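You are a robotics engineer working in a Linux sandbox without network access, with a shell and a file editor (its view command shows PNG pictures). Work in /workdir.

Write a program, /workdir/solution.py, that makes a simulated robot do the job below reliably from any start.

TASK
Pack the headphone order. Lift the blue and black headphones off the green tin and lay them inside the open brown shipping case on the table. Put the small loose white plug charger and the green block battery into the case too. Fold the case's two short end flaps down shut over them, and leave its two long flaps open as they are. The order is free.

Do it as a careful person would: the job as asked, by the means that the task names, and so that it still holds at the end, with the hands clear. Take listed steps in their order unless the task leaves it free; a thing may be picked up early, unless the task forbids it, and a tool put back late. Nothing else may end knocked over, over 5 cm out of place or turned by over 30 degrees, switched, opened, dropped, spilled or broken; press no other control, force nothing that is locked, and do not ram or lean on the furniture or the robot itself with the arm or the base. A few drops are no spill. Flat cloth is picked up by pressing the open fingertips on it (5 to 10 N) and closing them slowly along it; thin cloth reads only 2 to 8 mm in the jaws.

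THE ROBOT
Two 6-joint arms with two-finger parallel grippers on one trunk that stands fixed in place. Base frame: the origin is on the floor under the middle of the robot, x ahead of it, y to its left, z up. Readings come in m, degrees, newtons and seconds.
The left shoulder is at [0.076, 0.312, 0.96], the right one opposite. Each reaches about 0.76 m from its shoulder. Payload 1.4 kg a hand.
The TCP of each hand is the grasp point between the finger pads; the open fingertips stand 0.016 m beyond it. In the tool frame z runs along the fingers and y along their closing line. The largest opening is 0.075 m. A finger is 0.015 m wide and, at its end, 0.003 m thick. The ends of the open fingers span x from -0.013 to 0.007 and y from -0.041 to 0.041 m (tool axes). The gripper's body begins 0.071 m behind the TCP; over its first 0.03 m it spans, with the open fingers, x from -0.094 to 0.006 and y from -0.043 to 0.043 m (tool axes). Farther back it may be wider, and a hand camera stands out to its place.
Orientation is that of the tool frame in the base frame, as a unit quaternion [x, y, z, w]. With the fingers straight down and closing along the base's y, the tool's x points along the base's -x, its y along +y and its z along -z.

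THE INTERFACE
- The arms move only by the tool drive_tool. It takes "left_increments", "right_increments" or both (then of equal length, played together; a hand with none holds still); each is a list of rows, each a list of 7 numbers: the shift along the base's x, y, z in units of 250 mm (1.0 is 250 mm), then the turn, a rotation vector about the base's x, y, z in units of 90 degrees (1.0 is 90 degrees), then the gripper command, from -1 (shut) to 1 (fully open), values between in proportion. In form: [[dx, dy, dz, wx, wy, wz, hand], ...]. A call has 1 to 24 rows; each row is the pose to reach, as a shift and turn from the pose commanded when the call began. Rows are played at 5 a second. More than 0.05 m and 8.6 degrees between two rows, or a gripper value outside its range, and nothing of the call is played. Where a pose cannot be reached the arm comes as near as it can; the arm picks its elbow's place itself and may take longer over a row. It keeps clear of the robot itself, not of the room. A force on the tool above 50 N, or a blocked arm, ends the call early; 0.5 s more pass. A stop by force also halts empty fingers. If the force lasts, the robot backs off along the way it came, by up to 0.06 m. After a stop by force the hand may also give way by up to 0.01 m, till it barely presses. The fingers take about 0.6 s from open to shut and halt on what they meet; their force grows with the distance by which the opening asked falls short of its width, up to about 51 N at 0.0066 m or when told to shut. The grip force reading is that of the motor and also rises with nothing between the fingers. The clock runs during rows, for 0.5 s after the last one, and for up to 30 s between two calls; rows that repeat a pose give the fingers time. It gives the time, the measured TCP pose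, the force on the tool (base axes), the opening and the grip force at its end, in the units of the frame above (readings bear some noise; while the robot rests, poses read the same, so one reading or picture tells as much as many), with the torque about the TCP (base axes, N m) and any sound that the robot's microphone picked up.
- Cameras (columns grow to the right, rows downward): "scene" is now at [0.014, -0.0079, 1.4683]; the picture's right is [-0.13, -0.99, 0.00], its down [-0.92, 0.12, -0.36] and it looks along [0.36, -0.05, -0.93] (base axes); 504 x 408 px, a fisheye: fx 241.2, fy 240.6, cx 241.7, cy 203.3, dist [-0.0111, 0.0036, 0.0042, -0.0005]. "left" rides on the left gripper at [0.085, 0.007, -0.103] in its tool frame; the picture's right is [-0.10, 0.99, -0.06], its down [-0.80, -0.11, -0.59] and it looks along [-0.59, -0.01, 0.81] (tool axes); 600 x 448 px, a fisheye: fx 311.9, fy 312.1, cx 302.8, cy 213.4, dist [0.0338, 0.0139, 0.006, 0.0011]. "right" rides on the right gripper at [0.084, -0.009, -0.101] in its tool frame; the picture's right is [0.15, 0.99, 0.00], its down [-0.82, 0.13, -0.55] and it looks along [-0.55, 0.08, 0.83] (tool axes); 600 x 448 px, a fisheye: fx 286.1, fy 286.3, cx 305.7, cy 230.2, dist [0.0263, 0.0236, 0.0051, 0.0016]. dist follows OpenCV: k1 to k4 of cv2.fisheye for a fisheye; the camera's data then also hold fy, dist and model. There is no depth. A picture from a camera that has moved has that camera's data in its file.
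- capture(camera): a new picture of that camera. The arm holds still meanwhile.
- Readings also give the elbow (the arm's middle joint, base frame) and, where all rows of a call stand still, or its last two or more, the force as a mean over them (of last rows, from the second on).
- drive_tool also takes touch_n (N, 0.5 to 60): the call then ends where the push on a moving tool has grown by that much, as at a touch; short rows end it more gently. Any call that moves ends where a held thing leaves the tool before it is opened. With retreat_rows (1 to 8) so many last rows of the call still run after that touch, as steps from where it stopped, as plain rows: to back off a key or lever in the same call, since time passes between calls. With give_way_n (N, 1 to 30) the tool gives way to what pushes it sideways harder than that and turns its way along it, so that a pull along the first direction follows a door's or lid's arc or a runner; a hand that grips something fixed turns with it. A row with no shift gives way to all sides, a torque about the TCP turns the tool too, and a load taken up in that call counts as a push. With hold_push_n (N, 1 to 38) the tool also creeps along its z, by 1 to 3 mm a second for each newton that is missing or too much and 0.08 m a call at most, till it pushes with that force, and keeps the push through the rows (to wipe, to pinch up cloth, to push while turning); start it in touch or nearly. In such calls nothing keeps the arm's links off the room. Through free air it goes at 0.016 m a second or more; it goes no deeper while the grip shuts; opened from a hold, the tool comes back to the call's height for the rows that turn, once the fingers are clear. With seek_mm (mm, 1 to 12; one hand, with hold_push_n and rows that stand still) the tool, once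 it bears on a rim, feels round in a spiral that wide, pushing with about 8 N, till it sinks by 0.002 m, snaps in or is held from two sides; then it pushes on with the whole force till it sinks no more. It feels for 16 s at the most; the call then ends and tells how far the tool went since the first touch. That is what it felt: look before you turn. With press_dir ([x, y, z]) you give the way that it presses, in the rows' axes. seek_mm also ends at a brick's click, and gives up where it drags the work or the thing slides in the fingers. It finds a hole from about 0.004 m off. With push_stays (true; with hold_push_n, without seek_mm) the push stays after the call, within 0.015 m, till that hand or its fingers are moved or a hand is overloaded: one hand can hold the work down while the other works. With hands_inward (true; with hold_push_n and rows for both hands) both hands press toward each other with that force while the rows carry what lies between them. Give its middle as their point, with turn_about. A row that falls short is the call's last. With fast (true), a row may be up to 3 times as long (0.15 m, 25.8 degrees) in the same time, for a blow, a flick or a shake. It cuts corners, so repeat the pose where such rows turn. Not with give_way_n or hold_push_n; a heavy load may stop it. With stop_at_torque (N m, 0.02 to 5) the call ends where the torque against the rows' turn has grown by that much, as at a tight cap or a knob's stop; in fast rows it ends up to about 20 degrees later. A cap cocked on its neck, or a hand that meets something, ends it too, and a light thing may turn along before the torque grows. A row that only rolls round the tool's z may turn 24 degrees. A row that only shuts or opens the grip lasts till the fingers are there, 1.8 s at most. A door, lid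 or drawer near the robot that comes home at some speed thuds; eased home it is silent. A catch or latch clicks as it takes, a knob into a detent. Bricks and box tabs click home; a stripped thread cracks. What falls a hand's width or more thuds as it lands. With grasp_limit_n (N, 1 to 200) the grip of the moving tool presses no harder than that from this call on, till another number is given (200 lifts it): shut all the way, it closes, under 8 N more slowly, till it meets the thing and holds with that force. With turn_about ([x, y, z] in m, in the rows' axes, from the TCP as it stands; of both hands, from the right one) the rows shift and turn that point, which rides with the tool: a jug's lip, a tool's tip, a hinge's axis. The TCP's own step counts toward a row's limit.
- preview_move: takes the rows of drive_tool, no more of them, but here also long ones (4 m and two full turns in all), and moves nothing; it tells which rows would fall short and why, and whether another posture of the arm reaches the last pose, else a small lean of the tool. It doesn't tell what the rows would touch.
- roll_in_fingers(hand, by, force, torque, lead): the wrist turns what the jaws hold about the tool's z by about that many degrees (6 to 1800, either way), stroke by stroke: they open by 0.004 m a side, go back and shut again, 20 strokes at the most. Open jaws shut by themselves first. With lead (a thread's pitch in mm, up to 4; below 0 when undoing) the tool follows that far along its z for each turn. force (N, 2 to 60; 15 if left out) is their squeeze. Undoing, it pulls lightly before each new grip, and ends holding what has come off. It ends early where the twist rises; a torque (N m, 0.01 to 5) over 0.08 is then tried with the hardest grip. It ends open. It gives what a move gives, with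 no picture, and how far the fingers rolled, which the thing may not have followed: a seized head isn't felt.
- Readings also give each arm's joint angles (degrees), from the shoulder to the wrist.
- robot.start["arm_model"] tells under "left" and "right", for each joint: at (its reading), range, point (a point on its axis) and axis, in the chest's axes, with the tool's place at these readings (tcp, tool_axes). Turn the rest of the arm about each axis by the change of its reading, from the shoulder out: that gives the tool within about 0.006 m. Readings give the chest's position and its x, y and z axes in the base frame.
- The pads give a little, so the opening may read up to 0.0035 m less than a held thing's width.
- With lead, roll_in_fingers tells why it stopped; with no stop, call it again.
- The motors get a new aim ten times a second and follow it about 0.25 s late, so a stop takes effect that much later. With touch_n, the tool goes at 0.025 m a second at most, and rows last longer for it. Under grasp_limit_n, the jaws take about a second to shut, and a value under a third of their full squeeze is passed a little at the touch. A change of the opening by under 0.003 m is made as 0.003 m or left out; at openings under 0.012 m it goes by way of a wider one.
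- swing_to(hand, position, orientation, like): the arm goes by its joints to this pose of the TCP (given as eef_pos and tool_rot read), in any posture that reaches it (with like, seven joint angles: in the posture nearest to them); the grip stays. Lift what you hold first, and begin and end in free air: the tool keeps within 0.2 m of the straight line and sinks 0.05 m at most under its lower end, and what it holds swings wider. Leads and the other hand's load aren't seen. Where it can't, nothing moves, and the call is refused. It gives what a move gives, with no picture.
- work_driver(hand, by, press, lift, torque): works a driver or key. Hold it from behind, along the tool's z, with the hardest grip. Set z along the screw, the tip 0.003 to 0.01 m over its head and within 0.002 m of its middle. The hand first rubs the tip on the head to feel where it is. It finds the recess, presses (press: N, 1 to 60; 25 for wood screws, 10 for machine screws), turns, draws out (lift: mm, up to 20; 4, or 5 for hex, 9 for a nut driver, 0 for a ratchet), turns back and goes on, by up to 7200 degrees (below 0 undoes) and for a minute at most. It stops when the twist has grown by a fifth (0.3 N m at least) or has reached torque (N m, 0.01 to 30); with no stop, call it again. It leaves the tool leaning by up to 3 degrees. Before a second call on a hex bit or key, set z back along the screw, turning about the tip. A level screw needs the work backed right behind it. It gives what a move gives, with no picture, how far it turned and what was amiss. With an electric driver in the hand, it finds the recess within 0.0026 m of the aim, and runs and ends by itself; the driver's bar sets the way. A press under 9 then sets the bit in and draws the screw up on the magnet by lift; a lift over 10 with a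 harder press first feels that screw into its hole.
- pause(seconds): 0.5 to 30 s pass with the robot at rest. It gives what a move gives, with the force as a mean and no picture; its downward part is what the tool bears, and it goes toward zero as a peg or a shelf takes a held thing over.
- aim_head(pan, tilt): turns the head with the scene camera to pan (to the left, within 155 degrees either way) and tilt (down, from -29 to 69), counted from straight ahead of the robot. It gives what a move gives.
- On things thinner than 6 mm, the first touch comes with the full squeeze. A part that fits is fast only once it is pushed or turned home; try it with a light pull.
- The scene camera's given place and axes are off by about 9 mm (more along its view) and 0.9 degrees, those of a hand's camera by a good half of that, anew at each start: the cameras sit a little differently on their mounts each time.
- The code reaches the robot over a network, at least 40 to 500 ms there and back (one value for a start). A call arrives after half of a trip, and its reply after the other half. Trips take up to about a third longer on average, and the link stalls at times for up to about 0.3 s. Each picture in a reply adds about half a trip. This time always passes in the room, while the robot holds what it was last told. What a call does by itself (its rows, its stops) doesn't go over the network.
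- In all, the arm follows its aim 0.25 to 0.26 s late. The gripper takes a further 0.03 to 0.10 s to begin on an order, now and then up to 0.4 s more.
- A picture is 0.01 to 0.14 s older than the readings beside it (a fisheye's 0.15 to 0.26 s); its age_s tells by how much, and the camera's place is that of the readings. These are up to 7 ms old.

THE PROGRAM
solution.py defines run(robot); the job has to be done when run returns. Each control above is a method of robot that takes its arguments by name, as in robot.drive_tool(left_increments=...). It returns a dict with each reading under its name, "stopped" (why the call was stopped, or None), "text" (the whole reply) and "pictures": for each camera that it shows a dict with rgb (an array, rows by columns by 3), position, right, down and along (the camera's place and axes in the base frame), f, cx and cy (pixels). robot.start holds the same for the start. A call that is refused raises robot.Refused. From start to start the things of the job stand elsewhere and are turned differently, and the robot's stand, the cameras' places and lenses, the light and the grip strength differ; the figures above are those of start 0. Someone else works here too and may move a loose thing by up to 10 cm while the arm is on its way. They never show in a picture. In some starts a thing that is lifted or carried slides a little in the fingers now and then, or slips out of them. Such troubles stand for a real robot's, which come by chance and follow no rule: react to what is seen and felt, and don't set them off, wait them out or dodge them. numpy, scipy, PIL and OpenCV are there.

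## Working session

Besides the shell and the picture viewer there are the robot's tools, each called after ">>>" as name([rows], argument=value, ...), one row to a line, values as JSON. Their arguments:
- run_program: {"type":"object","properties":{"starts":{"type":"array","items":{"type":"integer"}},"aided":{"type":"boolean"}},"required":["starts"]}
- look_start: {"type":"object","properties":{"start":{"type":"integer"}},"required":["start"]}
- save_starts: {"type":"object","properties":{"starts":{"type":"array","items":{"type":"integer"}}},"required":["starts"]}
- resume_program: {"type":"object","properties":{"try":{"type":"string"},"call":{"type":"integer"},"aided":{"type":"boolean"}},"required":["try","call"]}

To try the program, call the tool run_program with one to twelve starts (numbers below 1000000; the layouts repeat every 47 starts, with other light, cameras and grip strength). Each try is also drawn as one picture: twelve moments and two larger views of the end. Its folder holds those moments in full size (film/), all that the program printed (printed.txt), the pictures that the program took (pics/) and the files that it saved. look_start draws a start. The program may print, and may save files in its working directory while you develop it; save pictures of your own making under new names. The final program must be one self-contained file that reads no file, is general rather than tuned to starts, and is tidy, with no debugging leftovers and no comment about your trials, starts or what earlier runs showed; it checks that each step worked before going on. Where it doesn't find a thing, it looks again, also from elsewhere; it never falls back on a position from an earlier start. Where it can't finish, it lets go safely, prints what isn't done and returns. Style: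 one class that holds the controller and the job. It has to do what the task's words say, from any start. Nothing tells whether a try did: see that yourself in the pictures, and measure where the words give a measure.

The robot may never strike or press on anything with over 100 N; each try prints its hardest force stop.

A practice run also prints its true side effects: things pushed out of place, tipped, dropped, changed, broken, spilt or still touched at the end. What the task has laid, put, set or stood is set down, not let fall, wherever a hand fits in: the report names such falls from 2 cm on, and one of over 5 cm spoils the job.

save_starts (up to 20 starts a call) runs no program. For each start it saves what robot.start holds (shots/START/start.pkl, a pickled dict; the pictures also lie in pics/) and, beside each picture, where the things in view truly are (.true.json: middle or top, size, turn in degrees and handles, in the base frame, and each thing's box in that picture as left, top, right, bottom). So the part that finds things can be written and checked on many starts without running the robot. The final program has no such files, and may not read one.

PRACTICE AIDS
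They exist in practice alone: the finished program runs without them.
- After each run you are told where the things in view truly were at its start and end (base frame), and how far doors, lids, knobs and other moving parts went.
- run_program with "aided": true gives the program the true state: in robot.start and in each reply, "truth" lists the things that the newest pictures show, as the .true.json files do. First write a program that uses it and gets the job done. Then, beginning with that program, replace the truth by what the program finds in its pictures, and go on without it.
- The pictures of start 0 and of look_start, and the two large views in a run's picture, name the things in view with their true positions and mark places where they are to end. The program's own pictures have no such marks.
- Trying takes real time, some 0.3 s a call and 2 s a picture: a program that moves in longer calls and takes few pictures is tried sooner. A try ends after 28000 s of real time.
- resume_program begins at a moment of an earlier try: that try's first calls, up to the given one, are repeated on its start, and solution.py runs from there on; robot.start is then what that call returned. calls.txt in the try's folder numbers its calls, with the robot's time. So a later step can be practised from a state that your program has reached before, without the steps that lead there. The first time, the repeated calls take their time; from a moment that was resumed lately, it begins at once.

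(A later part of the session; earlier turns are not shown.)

>>> run_program(starts=[18,19,20,21,22,23], aided=true)

```text
start 18: the program ran to its end; ended at 498 s after 222 calls; force stops 0; side effects: none; picture: runs/013_start18/film.png
truly, at the start (base frame, m): headphones middle [0.601, 0.245, 0.813], turned -112.0 degrees; case top [0.571, -0.097, 0.737], turned -4.0 degrees; plug charger middle [0.487, -0.32, 0.742], turned 103.0 degrees; empty shipping case middle [0.571, -0.097, 0.782], turned -4.0 degrees; block battery middle [0.441, -0.269, 0.754], turned -2.0 degrees; empty shipping case right flap middle [0.751, -0.111, 0.864], turned to 54.7 degrees (shut -90.0, open 60.0); empty shipping case left flap middle [0.409, -0.084, 0.88], turned to 29.2 degrees (shut -90.0, open 60.0); biscuit tin lid middle [0.6, 0.245, 0.774], turned -112.0 degrees; biscuit tin middle [0.6, 0.245, 0.755], turned -112.0 degrees; empty shipping case front flap middle [0.559, -0.244, 0.875], turned to 45.1 degrees (shut -90.0, open 60.0); empty shipping case back flap middle [0.582, 0.05, 0.875], turned to 45.1 degrees (shut -90.0, open 60.0); black speaker middle [0.803, 0.297, 0.756], turned -82.0 degrees
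truly, at the end (base frame, m): headphones middle [0.573, -0.115, 0.77], turned 120.0 degrees; case top [0.571, -0.102, 0.737], turned -5.0 degrees; plug charger middle [0.661, -0.059, 0.747], turned 48.0 degrees; empty shipping case middle [0.571, -0.102, 0.781], turned -5.0 degrees; block battery middle [0.614, -0.106, 0.76], turned -61.0 degrees; empty shipping case right flap middle [0.652, -0.109, 0.832], turned to -90.0 degrees (shut -90.0, open 60.0); empty shipping case left flap middle [0.489, -0.095, 0.832], turned to -90.0 degrees (shut -90.0, open 60.0)
truly, parts that move: empty shipping case right flap turns from -90 (shut) to 60 (open) degrees: 54.7 at the start, -90 to 56.3 on the way, -90 at the end; empty shipping case left flap turns from -90 (shut) to 60 (open) degrees: 29.2 at the start, -90 to 30.4 on the way, -90 at the end; empty shipping case front flap turns from -90 (shut) to 60 (open) degrees: 45.1 at the start, 45.1 to 46 on the way, 46 at the end; empty shipping case back flap turns from -90 (shut) to 60 (open) degrees: 45.1 at the start, 45.1 to 45.8 on the way, 45.8 at the end; spray bottle trigger turns from 0 (shut) to 20 (open) degrees: -0 at the start, -0 to -0 on the way, -0 at the end; music player minus button slides from 0 (shut) to 1 (open) mm: -0 at the start, -0 to -0 on the way, -0 at the end; music player plus button slides from 0 (shut) to 1 (open) mm: -0 at the start, -0 to -0 on the way, -0 at the end; music player play button slides from 0 (shut) to 1 (open) mm: -0 at the start, -0 to -0 on the way, -0 at the end
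Setback: the charger is not in the fingers.
The order is packed and the end flaps are shut.

start 19: the program ran to its end; ended at 337 s after 158 calls; force stops 0; side effects: none; picture: runs/013_start19/film.png
truly, at the start (base frame, m): headphones middle [0.501, 0.418, 0.905], turned -78.0 degrees; case top [0.477, 0.062, 0.807], turned -97.0 degrees; plug charger middle [0.452, -0.251, 0.813], turned -174.0 degrees; empty shipping case middle [0.477, 0.062, 0.865], turned -97.0 degrees; block battery middle [0.374, -0.192, 0.826], turned -96.0 degrees; empty shipping case right flap middle [0.446, -0.169, 0.967], turned to 57.4 degrees (shut -90.0, open 60.0); empty shipping case left flap middle [0.506, 0.289, 0.974], turned to 50.9 degrees (shut -90.0, open 60.0); biscuit tin lid middle [0.5, 0.418, 0.856], turned -78.0 degrees; biscuit tin middle [0.5, 0.418, 0.83], turned -78.0 degrees; empty shipping case front flap middle [0.289, 0.087, 0.984], turned to 45.3 degrees (shut -90.0, open 60.0); music player minus button middle [0.551, 0.69, 0.817], slid to -0.0 (shut 0.0, open 0.001); music player plus button middle [0.58, 0.693, 0.817], slid to -0.0 (shut 0.0, open 0.001); music player play button middle [0.563, 0.712, 0.817], slid to -0.0 (shut 0.0, open 0.001); empty shipping case back flap middle [0.665, 0.038, 0.984], turned to 45.3 degrees (shut -90.0, open 60.0); music player middle [0.562, 0.726, 0.809], turned 6.0 degrees
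truly, at the end (base frame, m): headphones middle [0.496, 0.048, 0.85], turned -28.0 degrees; case top [0.477, 0.062, 0.807], turned -97.0 degrees; plug charger middle [0.483, 0.062, 0.82], turned -75.0 degrees; empty shipping case middle [0.477, 0.062, 0.865], turned -97.0 degrees; block battery middle [0.534, 0.031, 0.833], turned -172.0 degrees; empty shipping case right flap middle [0.463, -0.041, 0.93], turned to -90.0 degrees (shut -90.0, open 60.0); empty shipping case left flap middle [0.49, 0.166, 0.93], turned to -90.0 degrees (shut -90.0, open 60.0)
truly, parts that move: empty shipping case right flap turns from -90 (shut) to 60 (open) degrees: 57.4 at the start, -90 to 57.7 on the way, -90 at the end; empty shipping case left flap turns from -90 (shut) to 60 (open) degrees: 50.9 at the start, -90 to 50.9 on the way, -90 at the end; empty shipping case front flap turns from -90 (shut) to 60 (open) degrees: 45.3 at the start, 45.3 to 45.8 on the way, 45.8 at the end; music player minus button slides from 0 (shut) to 1 (open) mm: -0 at the start, -0 to -0 on the way, -0 at the end; music player plus button slides from 0 (shut) to 1 (open) mm: -0 at the start, -0 to -0 on the way, -0 at the end; music player play button slides from 0 (shut) to 1 (open) mm: -0 at the start, -0 to -0 on the way, -0 at the end; empty shipping case back flap turns from -90 (shut) to 60 (open) degrees: 45.3 at the start, 45.3 to 45.8 on the way, 45.8 at the end
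The order is packed and the end flaps are shut.

start 20: the program ran to its end; ended at 490 s after 190 calls; force stops 0; side effects: none; picture: runs/013_start20/film.png
truly, at the start (base frame, m): headphones middle [0.566, 0.37, 0.785], turned -70.0 degrees; case top [0.511, 0.104, 0.712], turned 180.0 degrees; plug charger middle [0.593, -0.229, 0.717], turned -68.0 degrees; empty shipping case middle [0.511, 0.104, 0.755], turned 180.0 degrees; block battery middle [0.4, -0.108, 0.729], turned 34.0 degrees; empty shipping case right flap middle [0.354, 0.105, 0.849], turned to 30.0 degrees (shut -90.0, open 60.0); empty shipping case left flap middle [0.684, 0.104, 0.834], turned to 54.3 degrees (shut -90.0, open 60.0); empty shipping case back flap middle [0.511, -0.037, 0.844], turned to 45.1 degrees (shut -90.0, open 60.0); empty shipping case front flap middle [0.511, 0.246, 0.844], turned to 45.1 degrees (shut -90.0, open 60.0); biscuit tin lid middle [0.565, 0.37, 0.748], turned -70.0 degrees
truly, at the end (base frame, m): headphones middle [0.482, 0.101, 0.743], turned 156.0 degrees; case top [0.51, 0.1, 0.712], turned 178.0 degrees; plug charger middle [0.512, 0.15, 0.722], turned -120.0 degrees; empty shipping case middle [0.51, 0.1, 0.755], turned 178.0 degrees; block battery middle [0.493, 0.088, 0.734], turned 123.0 degrees; empty shipping case right flap middle [0.432, 0.103, 0.803], turned to -90.0 degrees (shut -90.0, open 60.0); empty shipping case left flap middle [0.588, 0.097, 0.804], turned to -89.0 degrees (shut -90.0, open 60.0)
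truly, parts that move: empty shipping case right flap turns from -90 (shut) to 60 (open) degrees: 30 at the start, -90 to 31.6 on the way, -90 at the end; empty shipping case left flap turns from -90 (shut) to 60 (open) degrees: 54.3 at the start, -89 to 54.5 on the way, -89 at the end; empty shipping case back flap turns from -90 (shut) to 60 (open) degrees: 45.1 at the start, 45.1 to 45.9 on the way, 45.9 at the end; empty shipping case front flap turns from -90 (shut) to 60 (open) degrees: 45.1 at the start, 45.1 to 45.7 on the way, 45.7 at the end; sound meter hold button slides from 0 (shut) to 1 (open) mm: -0 at the start, -0 to -0 on the way, -0 at the end; sound meter power button slides from 0 (shut) to 1 (open) mm: -0 at the start, -0 to -0 on the way, -0 at the end; music player minus button slides from 0 (shut) to 1 (open) mm: -0 at the start, -0 to -0 on the way, -0 at the end; music player plus button slides from 0 (shut) to 1 (open) mm: -0 at the start, -0 to -0 on the way, -0 at the end
The order is packed and the end flaps are shut.

start 21: the program ran to its end; ended at 510 s after 208 calls; force stops 0; side effects: none; picture: runs/013_start21/film.png
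truly, at the start (base frame, m): headphones middle [0.645, 0.224, 0.807], turned -89.0 degrees; case top [0.618, -0.118, 0.729], turned -168.0 degrees; plug charger middle [0.415, -0.267, 0.734], turned 123.0 degrees; empty shipping case middle [0.618, -0.118, 0.775], turned -168.0 degrees; block battery middle [0.398, -0.338, 0.746], turned 171.0 degrees; empty shipping case right flap middle [0.435, -0.158, 0.858], turned to 56.1 degrees (shut -90.0, open 60.0); empty shipping case left flap middle [0.769, -0.084, 0.881], turned to 15.0 degrees (shut -90.0, open 60.0); biscuit tin lid middle [0.644, 0.224, 0.767], turned -89.0 degrees; biscuit tin middle [0.644, 0.224, 0.747], turned -89.0 degrees; empty shipping case front flap middle [0.585, 0.031, 0.87], turned to 45.1 degrees (shut -90.0, open 60.0); empty shipping case back flap middle [0.651, -0.266, 0.87], turned to 45.1 degrees (shut -90.0, open 60.0); music player middle [0.711, 0.492, 0.73], turned -5.0 degrees; black speaker middle [0.813, 0.302, 0.748], turned -80.0 degrees
truly, at the end (base frame, m): headphones middle [0.593, -0.104, 0.762], turned -174.0 degrees; case top [0.618, -0.098, 0.729], turned -164.0 degrees; plug charger middle [0.622, -0.12, 0.74], turned 146.0 degrees; empty shipping case middle [0.618, -0.098, 0.775], turned -164.0 degrees; empty shipping case right flap middle [0.537, -0.122, 0.827], turned to -90.0 degrees (shut -90.0, open 60.0); empty shipping case left flap middle [0.698, -0.074, 0.827], turned to -90.0 degrees (shut -90.0, open 60.0)
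truly, parts that move: empty shipping case right flap turns from -90 (shut) to 60 (open) degrees: 56.1 at the start, -90 to 58.3 on the way, -90 at the end; empty shipping case left flap turns from -90 (shut) to 60 (open) degrees: 15 at the start, -90 to 15.1 on the way, -90 at the end; empty shipping case front flap turns from -90 (shut) to 60 (open) degrees: 45.1 at the start, 45.1 to 46 on the way, 46 at the end; empty shipping case back flap turns from -90 (shut) to 60 (open) degrees: 45.1 at the start, 45.1 to 46.1 on the way, 46.1 at the end; music player minus button slides from 0 (shut) to 1 (open) mm: -0 at the start, -0 to -0 on the way, -0 at the end; music player plus button slides from 0 (shut) to 1 (open) mm: -0 at the start, -0 to -0 on the way, -0 at the end; music player play button slides from 0 (shut) to 1 (open) mm: -0 at the start, -0 to -0 on the way, -0 at the end; spray bottle trigger turns from 0 (shut) to 20 (open) degrees: -0 at the start, -0 to -0 on the way, -0 at the end
The order is packed and the end flaps are shut.

start 22: the program ran to its end; ended at 414 s after 171 calls; force stops 0; side effects: none; picture: runs/013_start22/film.png
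truly, at the start (base frame, m): headphones middle [0.547, 0.35, 0.816], turned -98.0 degrees; case top [0.576, -0.003, 0.74], turned 101.0 degrees; plug charger middle [0.594, -0.235, 0.745], turned 116.0 degrees; empty shipping case middle [0.576, -0.003, 0.785], turned 101.0 degrees; block battery middle [0.392, -0.164, 0.758], turned -32.0 degrees; empty shipping case right flap middle [0.545, 0.148, 0.887], turned to 18.7 degrees (shut -90.0, open 60.0); empty shipping case left flap middle [0.605, -0.151, 0.889], turned to 15.0 degrees (shut -90.0, open 60.0); empty shipping case back flap middle [0.431, -0.032, 0.878], turned to 45.0 degrees (shut -90.0, open 60.0); biscuit tin lid middle [0.547, 0.35, 0.778], turned -98.0 degrees; biscuit tin middle [0.547, 0.35, 0.758], turned -98.0 degrees; music player middle [0.622, 0.652, 0.742], turned 1.0 degrees; pine board middle [0.42, 0.851, 0.744], turned -89.0 degrees; black speaker middle [0.747, 0.47, 0.76], turned -74.0 degrees; audio lead middle [0.654, 0.782, 0.741]
truly, at the end (base frame, m): headphones middle [0.567, -0.016, 0.773], turned 130.0 degrees; case top [0.576, -0.003, 0.74], turned 101.0 degrees; plug charger middle [0.574, -0.018, 0.751], turned -60.0 degrees; empty shipping case middle [0.576, -0.003, 0.785], turned 101.0 degrees; block battery middle [0.615, 0.021, 0.764], turned -35.0 degrees; empty shipping case right flap middle [0.56, 0.077, 0.836], turned to -90.0 degrees (shut -90.0, open 60.0); empty shipping case left flap middle [0.592, -0.083, 0.836], turned to -90.0 degrees (shut -90.0, open 60.0)
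truly, parts that move: empty shipping case right flap turns from -90 (shut) to 60 (open) degrees: 18.7 at the start, -90 to 18.8 on the way, -90 at the end; empty shipping case left flap turns from -90 (shut) to 60 (open) degrees: 15 at the start, -90 to 15 on the way, -90 at the end; empty shipping case back flap turns from -90 (shut) to 60 (open) degrees: 45 at the start, 45 to 45.4 on the way, 45.4 at the end; empty shipping case front flap turns from -90 (shut) to 60 (open) degrees: 45.1 at the start, 45.1 to 45.4 on the way, 45.4 at the end; music player minus button slides from 0 (shut) to 1 (open) mm: -0 at the start, -0 to -0 on the way, -0 at the end; music player plus button slides from 0 (shut) to 1 (open) mm: -0 at the start, -0 to -0 on the way, -0 at the end; music player play button slides from 0 (shut) to 1 (open) mm: -0 at the start, -0 to -0 on the way, -0 at the end
The order is packed and the end flaps are shut.

start 23: the program ran to its end; ended at 457 s after 202 calls; force stops 0; side effects: none; picture: runs/013_start23/film.png
truly, at the start (base frame, m): headphones middle [0.653, 0.277, 0.8], turned -98.0 degrees; case top [0.592, -0.029, 0.722], turned 174.0 degrees; plug charger middle [0.465, -0.228, 0.729], turned -78.0 degrees; empty shipping case middle [0.592, -0.029, 0.768], turned 174.0 degrees; block battery middle [0.451, -0.305, 0.739], turned 32.0 degrees; empty shipping case right flap middle [0.415, -0.01, 0.861], turned to 42.8 degrees (shut -90.0, open 60.0); empty shipping case left flap middle [0.772, -0.049, 0.856], turned to 49.2 degrees (shut -90.0, open 60.0); empty shipping case back flap middle [0.575, -0.18, 0.863], turned to 45.1 degrees (shut -90.0, open 60.0); empty shipping case front flap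 middle [0.608, 0.121, 0.863], turned to 45.1 degrees (shut -90.0, open 60.0); biscuit tin lid middle [0.652, 0.277, 0.76], turned -98.0 degrees
truly, at the end (base frame, m): headphones middle [0.611, -0.033, 0.755], turned -26.0 degrees; case top [0.597, -0.04, 0.722], turned 172.0 degrees; plug charger middle [0.528, 0.037, 0.734], turned -107.0 degrees; empty shipping case middle [0.597, -0.04, 0.768], turned 172.0 degrees; block battery middle [0.627, -0.025, 0.745], turned 117.0 degrees; empty shipping case right flap middle [0.514, -0.029, 0.82], turned to -90.0 degrees (shut -90.0, open 60.0); empty shipping case left flap middle [0.68, -0.051, 0.82], turned to -90.0 degrees (shut -90.0, open 60.0)
truly, parts that move: empty shipping case right flap turns from -90 (shut) to 60 (open) degrees: 42.8 at the start, -90 to 43.1 on the way, -90 at the end; empty shipping case left flap turns from -90 (shut) to 60 (open) degrees: 49.2 at the start, -90 to 49.3 on the way, -90 at the end; empty shipping case back flap turns from -90 (shut) to 60 (open) degrees: 45.1 at the start, 45.1 to 45.9 on the way, 45.9 at the end; empty shipping case front flap turns from -90 (shut) to 60 (open) degrees: 45.1 at the start, 45.1 to 45.8 on the way, 45.8 at the end; sound meter hold button slides from 0 (shut) to 1 (open) mm: -0 at the start, -0 to -0 on the way, -0 at the end; sound meter power button slides from 0 (shut) to 1 (open) mm: -0 at the start, -0 to -0 on the way, -0 at the end; music player minus button slides from 0 (shut) to 1 (open) mm: -0 at the start, -0 to -0 on the way, -0 at the end; music player plus button slides from 0 (shut) to 1 (open) mm: -0 at the start, -0 to -0 on the way, -0 at the end
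The order is packed and the end flaps are shut.
```

>>> run_program(starts=[24,25,26,27,28,29], aided=true)

```text
start 24: the program ran to its end; ended at 370 s after 160 calls; force stops 0; side effects: none; picture: runs/014_start24/film.png
truly, at the start (base frame, m): headphones middle [0.597, 0.22, 0.791], turned -90.0 degrees; case top [0.457, -0.085, 0.712], turned 85.0 degrees; plug charger middle [0.445, -0.38, 0.717], turned -134.0 degrees; empty shipping case middle [0.457, -0.085, 0.758], turned 85.0 degrees; block battery middle [0.39, -0.288, 0.729], turned -9.0 degrees; empty shipping case right flap middle [0.473, 0.101, 0.847], turned to 50.9 degrees (shut -90.0, open 60.0); empty shipping case left flap middle [0.442, -0.269, 0.848], turned to 49.0 degrees (shut -90.0, open 60.0); empty shipping case back flap middle [0.304, -0.072, 0.855], turned to 45.2 degrees (shut -90.0, open 60.0); empty shipping case front flap middle [0.611, -0.097, 0.855], turned to 45.2 degrees (shut -90.0, open 60.0); biscuit tin lid middle [0.597, 0.22, 0.751], turned -90.0 degrees; biscuit tin middle [0.597, 0.22, 0.73], turned -90.0 degrees
truly, at the end (base frame, m): headphones middle [0.476, -0.124, 0.746], turned -135.0 degrees; case top [0.458, -0.085, 0.712], turned 85.0 degrees; plug charger middle [0.417, -0.073, 0.722], turned -63.0 degrees; empty shipping case middle [0.458, -0.085, 0.758], turned 85.0 degrees; block battery middle [0.46, -0.137, 0.734], turned 77.0 degrees; empty shipping case right flap middle [0.465, 0.0, 0.811], turned to -90.0 degrees (shut -90.0, open 60.0); empty shipping case left flap middle [0.45, -0.169, 0.811], turned to -90.0 degrees (shut -90.0, open 60.0)
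truly, parts that move: empty shipping case right flap turns from -90 (shut) to 60 (open) degrees: 50.9 at the start, -90 to 51.2 on the way, -90 at the end; empty shipping case left flap turns from -90 (shut) to 60 (open) degrees: 49 at the start, -90 to 49.1 on the way, -90 at the end; empty shipping case back flap turns from -90 (shut) to 60 (open) degrees: 45.2 at the start, 45.2 to 45.6 on the way, 45.6 at the end; empty shipping case front flap turns from -90 (shut) to 60 (open) degrees: 45.2 at the start, 45.2 to 45.6 on the way, 45.6 at the end; music player plus button slides from 0 (shut) to 1 (open) mm: -0 at the start, -0 to -0 on the way, -0 at the end; music player minus button slides from 0 (shut) to 1 (open) mm: -0 at the start, -0 to -0 on the way, -0 at the end; music player play button slides from 0 (shut) to 1 (open) mm: -0 at the start, -0 to -0 on the way, -0 at the end; black speaker card slot slides from 0 (shut) to 0 (open) mm: 0 at the start, 0 to 0 on the way, 0 at the end
The order is packed and the end flaps are shut.

start 25: the program ran to its end; ended at 1025 s after 407 calls; force stops 0; side effects: charger on the floor; picture: runs/014_start25/film.png
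truly, at the start (base frame, m): headphones middle [0.455, 0.294, 0.784], turned -104.0 degrees; case top [0.453, -0.062, 0.711], turned -64.0 degrees; plug charger middle [0.471, -0.28, 0.717], turned 172.0 degrees; empty shipping case middle [0.453, -0.062, 0.754], turned -64.0 degrees; block battery middle [0.352, -0.273, 0.728], turned 165.0 degrees; empty shipping case right flap middle [0.522, -0.202, 0.848], turned to 30.0 degrees (shut -90.0, open 60.0); empty shipping case left flap middle [0.388, 0.072, 0.851], turned to 20.7 degrees (shut -90.0, open 60.0); empty shipping case front flap middle [0.327, -0.124, 0.843], turned to 45.0 degrees (shut -90.0, open 60.0); empty shipping case back flap middle [0.58, 0.001, 0.843], turned to 45.0 degrees (shut -90.0, open 60.0); biscuit tin lid middle [0.455, 0.294, 0.747], turned -104.0 degrees; biscuit tin middle [0.455, 0.294, 0.728], turned -104.0 degrees
truly, at the end (base frame, m): headphones middle [0.471, -0.077, 0.743], turned -53.0 degrees; case top [0.453, -0.062, 0.711], turned -64.0 degrees; plug charger middle [0.522, -0.863, 0.017], turned -132.0 degrees; empty shipping case middle [0.453, -0.062, 0.754], turned -64.0 degrees; block battery middle [0.425, 0.017, 0.733], turned -170.0 degrees; empty shipping case right flap middle [0.522, -0.202, 0.848], turned to 30.1 degrees (shut -90.0, open 60.0); empty shipping case left flap middle [0.388, 0.072, 0.851], turned to 20.7 degrees (shut -90.0, open 60.0)
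truly, parts that move: empty shipping case right flap turns from -90 (shut) to 60 (open) degrees: 30 at the start, 30 to 30.1 on the way, 30.1 at the end; empty shipping case left flap turns from -90 (shut) to 60 (open) degrees: 20.7 at the start, 20.7 to 20.7 on the way, 20.7 at the end; empty shipping case front flap turns from -90 (shut) to 60 (open) degrees: 45 at the start, 45 to 45.2 on the way, 45.2 at the end; empty shipping case back flap turns from -90 (shut) to 60 (open) degrees: 45 at the start, 45 to 45.1 on the way, 45.1 at the end; spray bottle trigger turns from 0 (shut) to 20 (open) degrees: -0 at the start, -0 to -0 on the way, -0 at the end; music player plus button slides from 0 (shut) to 1 (open) mm: -0 at the start, -0 to -0 on the way, -0 at the end; music player minus button slides from 0 (shut) to 1 (open) mm: -0 at the start, -0 to -0 on the way, -0 at the end; music player play button slides from 0 (shut) to 1 (open) mm: -0 at the start, -0 to -0 on the way, -0 at the end
Setback: stopped in row 5 (right hand): the held thing left the tool; the commanded pose is now the measured one.
Setback: stopped in row 17 (right hand): the held thing left the tool; the commanded pose is now the measured one.
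Setback: the charger cannot be found.
Setback: the charger cannot be found.
Setback: the charger cannot be found.
Setback: the charger cannot be found.
Not done: packing the charger, folding the flaps.

start 26: the program ran to its end; ended at 780 s after 342 calls; force stops 0; side effects: none; picture: runs/014_start26/film.png
truly, at the start (base frame, m): headphones middle [0.596, 0.308, 0.81], turned -72.0 degrees; case top [0.574, -0.039, 0.731], turned 172.0 degrees; plug charger middle [0.533, -0.257, 0.738], turned 64.0 degrees; empty shipping case middle [0.574, -0.039, 0.778], turned 172.0 degrees; block battery middle [0.394, -0.154, 0.749], turned -53.0 degrees; empty shipping case right flap middle [0.413, -0.017, 0.882], turned to 23.1 degrees (shut -90.0, open 60.0); empty shipping case left flap middle [0.723, -0.06, 0.886], turned to 9.5 degrees (shut -90.0, open 60.0); empty shipping case back flap middle [0.553, -0.19, 0.874], turned to 45.1 degrees (shut -90.0, open 60.0); biscuit tin lid middle [0.595, 0.308, 0.77], turned -72.0 degrees; biscuit tin middle [0.595, 0.308, 0.75], turned -72.0 degrees; empty shipping case front flap middle [0.596, 0.112, 0.874], turned to 45.0 degrees (shut -90.0, open 60.0); music player play button middle [0.646, 0.584, 0.74], slid to -0.0 (shut 0.0, open 0.001); black speaker middle [0.765, 0.412, 0.751], turned -76.0 degrees; music player middle [0.647, 0.597, 0.733], turned -1.0 degrees
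truly, at the end (base frame, m): headphones middle [0.583, -0.041, 0.765], turned -20.0 degrees; case top [0.572, -0.043, 0.731], turned 171.0 degrees; plug charger middle [0.6, -0.034, 0.743], turned 19.0 degrees; empty shipping case middle [0.572, -0.043, 0.778], turned 171.0 degrees; block battery middle [0.504, 0.04, 0.755], turned -74.0 degrees; empty shipping case right flap middle [0.489, -0.03, 0.83], turned to -90.0 degrees (shut -90.0, open 60.0); empty shipping case left flap middle [0.656, -0.056, 0.83], turned to -90.0 degrees (shut -90.0, open 60.0)
truly, parts that move: empty shipping case right flap turns from -90 (shut) to 60 (open) degrees: 23.1 at the start, -90 to 31.2 on the way, -90 at the end; empty shipping case left flap turns from -90 (shut) to 60 (open) degrees: 9.5 at the start, -90 to 9.5 on the way, -90 at the end; empty shipping case back flap turns from -90 (shut) to 60 (open) degrees: 45.1 at the start, 45.1 to 50.1 on the way, 50.1 at the end; empty shipping case front flap turns from -90 (shut) to 60 (open) degrees: 45 at the start, 45 to 46.1 on the way, 46.1 at the end; music player play button slides from 0 (shut) to 1 (open) mm: -0 at the start, -0 to -0 on the way, -0 at the end; music player minus button slides from 0 (shut) to 1 (open) mm: -0 at the start, -0 to -0 on the way, -0 at the end; spray bottle trigger turns from 0 (shut) to 20 (open) degrees: -0 at the start, -0 to -0 on the way, -0 at the end; music player plus button slides from 0 (shut) to 1 (open) mm: -0 at the start, -0 to -0 on the way, -0 at the end
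Setback: the battery cannot be seen where expected.
Setback: stopped in row 1 (right hand): the held thing left the tool; the commanded pose is now the measured one.
Setback: a flap does not shut.
The order is packed and the end flaps are shut.

start 27: the program ran to its end; ended at 455 s after 187 calls; force stops 0; side effects: none; picture: runs/014_start27/film.png
truly, at the start (base frame, m): headphones middle [0.488, 0.354, 0.804], turned -83.0 degrees; case top [0.397, 0.014, 0.723], turned -94.0 degrees; plug charger middle [0.527, -0.289, 0.729], turned 163.0 degrees; empty shipping case middle [0.397, 0.014, 0.771], turned -94.0 degrees; block battery middle [0.431, -0.262, 0.741], turned -79.0 degrees; empty shipping case right flap middle [0.384, -0.166, 0.869], turned to 39.7 degrees (shut -90.0, open 60.0); empty shipping case left flap middle [0.41, 0.189, 0.873], turned to 32.9 degrees (shut -90.0, open 60.0); biscuit tin lid middle [0.487, 0.353, 0.763], turned -83.0 degrees; music player middle [0.531, 0.612, 0.725], turned 4.0 degrees; biscuit tin middle [0.487, 0.353, 0.742], turned -83.0 degrees; pine board middle [0.322, 0.796, 0.727], turned -86.0 degrees; audio lead speaker plug middle [0.652, 0.472, 0.753], turned -161.0 degrees; empty shipping case back flap middle [0.553, 0.003, 0.869], turned to 45.2 degrees (shut -90.0, open 60.0); black speaker middle [0.663, 0.44, 0.742], turned -71.0 degrees; empty shipping case front flap middle [0.242, 0.025, 0.869], turned to 45.0 degrees (shut -90.0, open 60.0); audio lead middle [0.585, 0.752, 0.723]
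truly, at the end (base frame, m): headphones middle [0.387, 0.019, 0.758], turned 133.0 degrees; case top [0.397, 0.014, 0.723], turned -94.0 degrees; plug charger middle [0.429, 0.055, 0.735], turned -137.0 degrees; empty shipping case middle [0.397, 0.014, 0.771], turned -94.0 degrees; block battery middle [0.377, 0.01, 0.746], turned -52.0 degrees; empty shipping case right flap middle [0.391, -0.072, 0.824], turned to -90.0 degrees (shut -90.0, open 60.0); empty shipping case left flap middle [0.404, 0.1, 0.824], turned to -90.0 degrees (shut -90.0, open 60.0)
truly, parts that move: empty shipping case right flap turns from -90 (shut) to 60 (open) degrees: 39.7 at the start, -90 to 39.9 on the way, -90 at the end; empty shipping case left flap turns from -90 (shut) to 60 (open) degrees: 32.9 at the start, -90 to 33 on the way, -90 at the end; empty shipping case back flap turns from -90 (shut) to 60 (open) degrees: 45.2 at the start, 45.2 to 45.6 on the way, 45.6 at the end; empty shipping case front flap turns from -90 (shut) to 60 (open) degrees: 45 at the start, 45 to 45.4 on the way, 45.4 at the end; music player plus button slides from 0 (shut) to 1 (open) mm: -0 at the start, -0 to -0 on the way, -0 at the end; music player play button slides from 0 (shut) to 1 (open) mm: -0 at the start, -0 to -0 on the way, -0 at the end; music player minus button slides from 0 (shut) to 1 (open) mm: -0 at the start, -0 to -0 on the way, -0 at the end; scale tare button slides from 0 (shut) to 1 (open) mm: -0 at the start, -0 to -0 on the way, -0 at the end
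Setback: stopped in row 7 (right hand): the held thing left the tool; the commanded pose is now the measured one.
The order is packed and the end flaps are shut.

start 28: the program ran to its end; ended at 363 s after 150 calls; force stops 0; side effects: none; picture: runs/014_start28/film.png
truly, at the start (base frame, m): headphones middle [0.495, 0.373, 0.826], turned -92.0 degrees; case top [0.511, 0.059, 0.747], turned 131.0 degrees; plug charger middle [0.455, -0.237, 0.752], turned 89.0 degrees; empty shipping case middle [0.511, 0.059, 0.794], turned 131.0 degrees; block battery middle [0.407, -0.252, 0.765], turned 14.0 degrees; empty shipping case right flap middle [0.395, 0.193, 0.891], turned to 38.7 degrees (shut -90.0, open 60.0); empty shipping case left flap middle [0.613, -0.06, 0.901], turned to 15.0 degrees (shut -90.0, open 60.0); biscuit tin lid middle [0.494, 0.373, 0.786], turned -92.0 degrees; biscuit tin middle [0.494, 0.373, 0.766], turned -92.0 degrees; empty shipping case front flap middle [0.627, 0.159, 0.891], turned to 45.1 degrees (shut -90.0, open 60.0); empty shipping case back flap middle [0.394, -0.041, 0.891], turned to 45.0 degrees (shut -90.0, open 60.0); black speaker middle [0.656, 0.498, 0.767], turned -68.0 degrees; audio lead speaker plug middle [0.644, 0.53, 0.778], turned -159.0 degrees; music player minus button middle [0.505, 0.634, 0.756], slid to -0.0 (shut 0.0, open 0.001); music player plus button middle [0.531, 0.637, 0.756], slid to -0.0 (shut 0.0, open 0.001); music player play button middle [0.516, 0.654, 0.756], slid to -0.0 (shut 0.0, open 0.001)
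truly, at the end (base frame, m): headphones middle [0.498, 0.079, 0.781], turned -153.0 degrees; case top [0.515, 0.061, 0.747], turned 131.0 degrees; plug charger middle [0.535, 0.085, 0.758], turned -174.0 degrees; empty shipping case middle [0.515, 0.061, 0.794], turned 131.0 degrees; block battery middle [0.496, 0.044, 0.771], turned 136.0 degrees; empty shipping case right flap middle [0.46, 0.126, 0.846], turned to -90.0 degrees (shut -90.0, open 60.0); empty shipping case left flap middle [0.57, -0.003, 0.846], turned to -90.0 degrees (shut -90.0, open 60.0)
truly, parts that move: empty shipping case right flap turns from -90 (shut) to 60 (open) degrees: 38.7 at the start, -90 to 38.8 on the way, -90 at the end; empty shipping case left flap turns from -90 (shut) to 60 (open) degrees: 15 at the start, -90 to 15 on the way, -90 at the end; empty shipping case front flap turns from -90 (shut) to 60 (open) degrees: 45.1 at the start, 45.1 to 45.4 on the way, 45.4 at the end; empty shipping case back flap turns from -90 (shut) to 60 (open) degrees: 45 at the start, 45 to 45.4 on the way, 45.4 at the end; music player minus button slides from 0 (shut) to 1 (open) mm: -0 at the start, -0 to -0 on the way, -0 at the end; music player plus button slides from 0 (shut) to 1 (open) mm: -0 at the start, -0 to -0 on the way, -0 at the end; music player play button slides from 0 (shut) to 1 (open) mm: -0 at the start, -0 to -0 on the way, -0 at the end; black speaker card slot slides from 0 (shut) to 0 (open) mm: 0 at the start, 0 to 0 on the way, 0 at the end
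The order is packed and the end flaps are shut.

start 29: the program ran to its end; ended at 342 s after 152 calls; force stops 0; side effects: none; picture: runs/014_start29/film.png
truly, at the start (base frame, m): headphones middle [0.488, 0.304, 0.813], turned -106.0 degrees; case top [0.5, -0.076, 0.737], turned 104.0 degrees; plug charger middle [0.409, -0.302, 0.744], turned -6.0 degrees; empty shipping case middle [0.5, -0.076, 0.782], turned 104.0 degrees; block battery middle [0.287, -0.298, 0.755], turned -122.0 degrees; empty shipping case right flap middle [0.463, 0.072, 0.885], turned to 17.4 degrees (shut -90.0, open 60.0); empty shipping case left flap middle [0.542, -0.24, 0.876], turned to 37.7 degrees (shut -90.0, open 60.0); empty shipping case back flap middle [0.357, -0.112, 0.875], turned to 45.0 degrees (shut -90.0, open 60.0); biscuit tin lid middle [0.487, 0.304, 0.775], turned -106.0 degrees; music player play button middle [0.562, 0.564, 0.747], slid to -0.0 (shut 0.0, open 0.001); music player middle [0.562, 0.576, 0.739], turned 0.0 degrees; biscuit tin middle [0.487, 0.304, 0.755], turned -106.0 degrees; pine board middle [0.363, 0.778, 0.742], turned -90.0 degrees; audio lead speaker plug middle [0.675, 0.427, 0.768], turned -165.0 degrees; black speaker middle [0.684, 0.394, 0.757], turned -75.0 degrees; audio lead middle [0.607, 0.707, 0.738]
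truly, at the end (base frame, m): headphones middle [0.504, -0.089, 0.77], turned 126.0 degrees; case top [0.5, -0.076, 0.737], turned 104.0 degrees; plug charger middle [0.555, -0.053, 0.749], turned 40.0 degrees; empty shipping case middle [0.5, -0.076, 0.782], turned 104.0 degrees; block battery middle [0.489, -0.107, 0.761], turned -18.0 degrees; empty shipping case right flap middle [0.48, 0.003, 0.833], turned to -90.0 degrees (shut -90.0, open 60.0); empty shipping case left flap middle [0.52, -0.155, 0.833], turned to -89.1 degrees (shut -90.0, open 60.0)
truly, parts that move: empty shipping case right flap turns from -90 (shut) to 60 (open) degrees: 17.4 at the start, -90 to 17.5 on the way, -90 at the end; empty shipping case left flap turns from -90 (shut) to 60 (open) degrees: 37.7 at the start, -89.1 to 37.7 on the way, -89.1 at the end; empty shipping case back flap turns from -90 (shut) to 60 (open) degrees: 45 at the start, 45 to 45.1 on the way, 45.1 at the end; music player play button slides from 0 (shut) to 1 (open) mm: -0 at the start, -0 to -0 on the way, -0 at the end; empty shipping case front flap turns from -90 (shut) to 60 (open) degrees: 45.1 at the start, 45.1 to 45.3 on the way, 45.3 at the end; sound meter hold button slides from 0 (shut) to 1 (open) mm: -0 at the start, -0 to -0 on the way, -0 at the end; music player minus button slides from 0 (shut) to 1 (open) mm: -0 at the start, -0 to -0 on the way, -0 at the end; music player plus button slides from 0 (shut) to 1 (open) mm: -0 at the start, -0 to -0 on the way, -0 at the end
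The order is packed and the end flaps are shut.
```

```bash
cd /workdir && grep -n -E "^> (take|pack|set_down|recover|last_look|set_grip|travel)|^! play|found \{name=charger|last look" runs/014_start25/log.txt | head -60 | cut -c1-260
```

```text
15:> travel left [-0.782 -0.513  1.409  1.319  0.187  1.915]
21:> travel left [-1.061  0.873  0.657  1.26   0.753  1.775]
26:> travel left [-0.812  0.481  1.238  0.966  0.082  1.07 ]
31:> travel left [ 1.309 -0.611  1.484  1.431  0.     0.   ]
34:> travel right [ 0.708 -0.348  1.649  0.927 -0.142 -1.897]
40:> travel right [0.738 0.49  1.    1.427 0.124 1.671]
46:> travel right [0.169 0.675 1.098 1.332 0.625 1.685]
54:> travel right [-0.471  0.493  1.967  1.027  0.541  0.866]
61:> travel right [-0.473  0.016  2.304  0.593  0.362  0.153]
69:  found {name=charger u=[0.667 0.473 0.709 1.567 0.915] v=[0.667 0.473 0.709 1.567 0.039 0.032 0.022] quality=0.221 stance=0 close=0}
71:> travel right [-1.309 -0.611  1.484  1.431  0.     0.   ]
74:> travel left [-0.404  0.779  0.755  1.208 -0.224  1.761]
80:  found {name=charger u=[0.667 0.473 0.709 1.567 0.915] v=[0.667 0.473 0.709 1.567 0.039 0.032 0.022] quality=0.221 stance=0 close=0}
82:> travel left [ 1.309 -0.611  1.484  1.431  0.     0.   ]
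86:> travel right [-0.251  0.874  1.216  0.69   0.764  1.41 ]
91:  found {name=charger u=[0.667 0.473 0.709 1.567 0.915] v=[0.667 0.473 0.709 1.567 0.039 0.032 0.022] quality=0.221 stance=0 close=0}
93:> travel right [ 0.229 -0.166  2.361  0.69   0.66   1.122]
98:  found {name=charger u=[0.654 0.474 0.708 1.416 1.142] v=[0.654 0.474 0.708 1.416 0.04  0.028 0.049] quality=0.315 stance=2 close=0}
100:> travel right [-1.309 -0.611  1.484  1.431  0.     0.   ]
103:> travel left [ 0.101  0.971  1.201  0.724 -0.759 -1.265]
108:  found {name=charger u=[ 0.454  0.208  0.71  -0.125  1.215] v=[ 0.454  0.208  0.71  -0.125  0.052  0.043  0.03 ] quality=0.219 stance=0 close=2}
110:> travel left [-0.032  0.588  1.67   1.207 -0.551 -1.398]
115:  found {name=charger u=[0.726 0.394 0.71  1.864 0.894] v=[0.726 0.394 0.71  1.864 0.038 0.031 0.022] quality=0.219 stance=0 close=0}
117:> travel left [ 1.309 -0.611  1.484  1.431  0.     0.   ]
120:> travel right [ 0.304  1.003  0.694  0.767  0.037 -1.823]
126:  found {name=charger u=[0.726 0.394 0.71  1.864 0.894] v=[0.726 0.394 0.71  1.864 0.038 0.031 0.022] quality=0.219 stance=0 close=0}
128:> travel right [-1.309 -0.611  1.484  1.431  0.     0.   ]
132:> travel left [ 0.457  1.062  0.956  1.047 -0.784 -0.948]
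137:  found {name=charger u=[0.745 0.493 0.71  1.689 0.88 ] v=[0.745 0.493 0.71  1.689 0.038 0.031 0.022] quality=0.251 stance=0 close=0}
139:> travel left [ 0.291  0.433  1.779  1.151 -0.148  0.035]
144:  found {name=charger u=[0.744 0.491 0.709 1.663 0.884] v=[0.744 0.491 0.709 1.663 0.038 0.031 0.022] quality=0.249 stance=0 close=0}
146:> travel left [ 0.378  0.597  1.446  0.746 -0.151  1.724]
151:  found {name=charger u=[0.727 0.485 0.711 0.048 1.035] v=[0.727 0.485 0.711 0.048 0.045 0.036 0.025] quality=0.293 stance=0 close=1}
153:> travel left [ 1.309 -0.611  1.484  1.431  0.     0.   ]
156:> travel right [-0.305  1.007  1.179  1.338  0.521  0.887]
161:  found {name=charger u=[ 0.284  0.519  0.71  -1.432  0.88 ] v=[ 0.284  0.519  0.71  -1.432  0.038  0.031  0.022] quality=0.339 stance=0 close=1}
163:> travel right [-0.04   0.622  1.273  1.018  0.216 -1.845]
169:  found {name=charger u=[ 0.284  0.519  0.71  -1.432  0.88 ] v=[ 0.284  0.519  0.71  -1.432  0.038  0.031  0.022] quality=0.339 stance=0 close=1}
171:> travel right [-1.309 -0.611  1.484  1.431  0.     0.   ]
174:> travel left [ 0.293  1.004  1.011  0.451 -0.491 -1.186]
179:  found {name=charger u=[ 0.284  0.519  0.71  -1.432  0.88 ] v=[ 0.284  0.519  0.71  -1.432  0.038  0.031  0.022] quality=0.339 stance=0 close=1}
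181:> travel left [-0.751  0.86   1.061  1.206 -0.014 -1.849]
186:  found {name=charger u=[ 0.482 -0.284  0.711  2.998  0.887] v=[ 0.482 -0.284  0.711  2.998  0.038  0.031  0.022] quality=0.663 stance=0 close=2}
191:> travel left [-0.324  0.231  1.493  1.149  0.416  0.871]
198:> travel left [ 0.119  0.327  1.319  1.258 -0.092  1.405]
205:> pack battery
214:> take {hand=right cost=0.346 taken=0.226 u=[-0.768 -0.036 -0.047  0.     0.002  0.08  -0.018  0.5   -0.053  0.051]}
215:> travel left [ 1.309 -0.611  1.484  1.431  0.     0.   ]
218:> set_grip right 0.067 15
221:> travel right [-0.455  0.235  2.302  0.691  0.959 -1.738]
233:> last_look {hand=right cost=0.346 taken=0.226 u=[-0.768 -0.036 -0.047  0.     0.002  0.08  -0.018  0.5   -0.053  0.051]}
236:  last look {name=battery u=[ 0.348 -0.295  0.715 -3.465  0.897] v=[ 0.348 -0.295  0.715 -3.465  0.023  0.015  0.039] quality=1.061 stance=0 close=1}
243:> set_grip right 0.000 30
247:> set_down [ 0.534  0.99   1.399  0.512  0.684 -1.12 ] {name=battery v=[ 0.437  0.018  0.714 -2.952  0.023  0.015  0.039]}
249:> travel right [ 0.508  0.776  1.215  0.963  0.648 -1.165]
269:> set_grip right 0.040
276:> set_grip right 0.075 15
278:> travel right [ 0.599  0.817  1.179  0.902  0.01  -0.769]
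285:> pack charger
294:> take {hand=right cost=0.575 taken=0.247 u=[ 0.    -0.079  0.063 -0.001  0.003 -0.011 -0.016 -3.965  0.155  0.128]}
```

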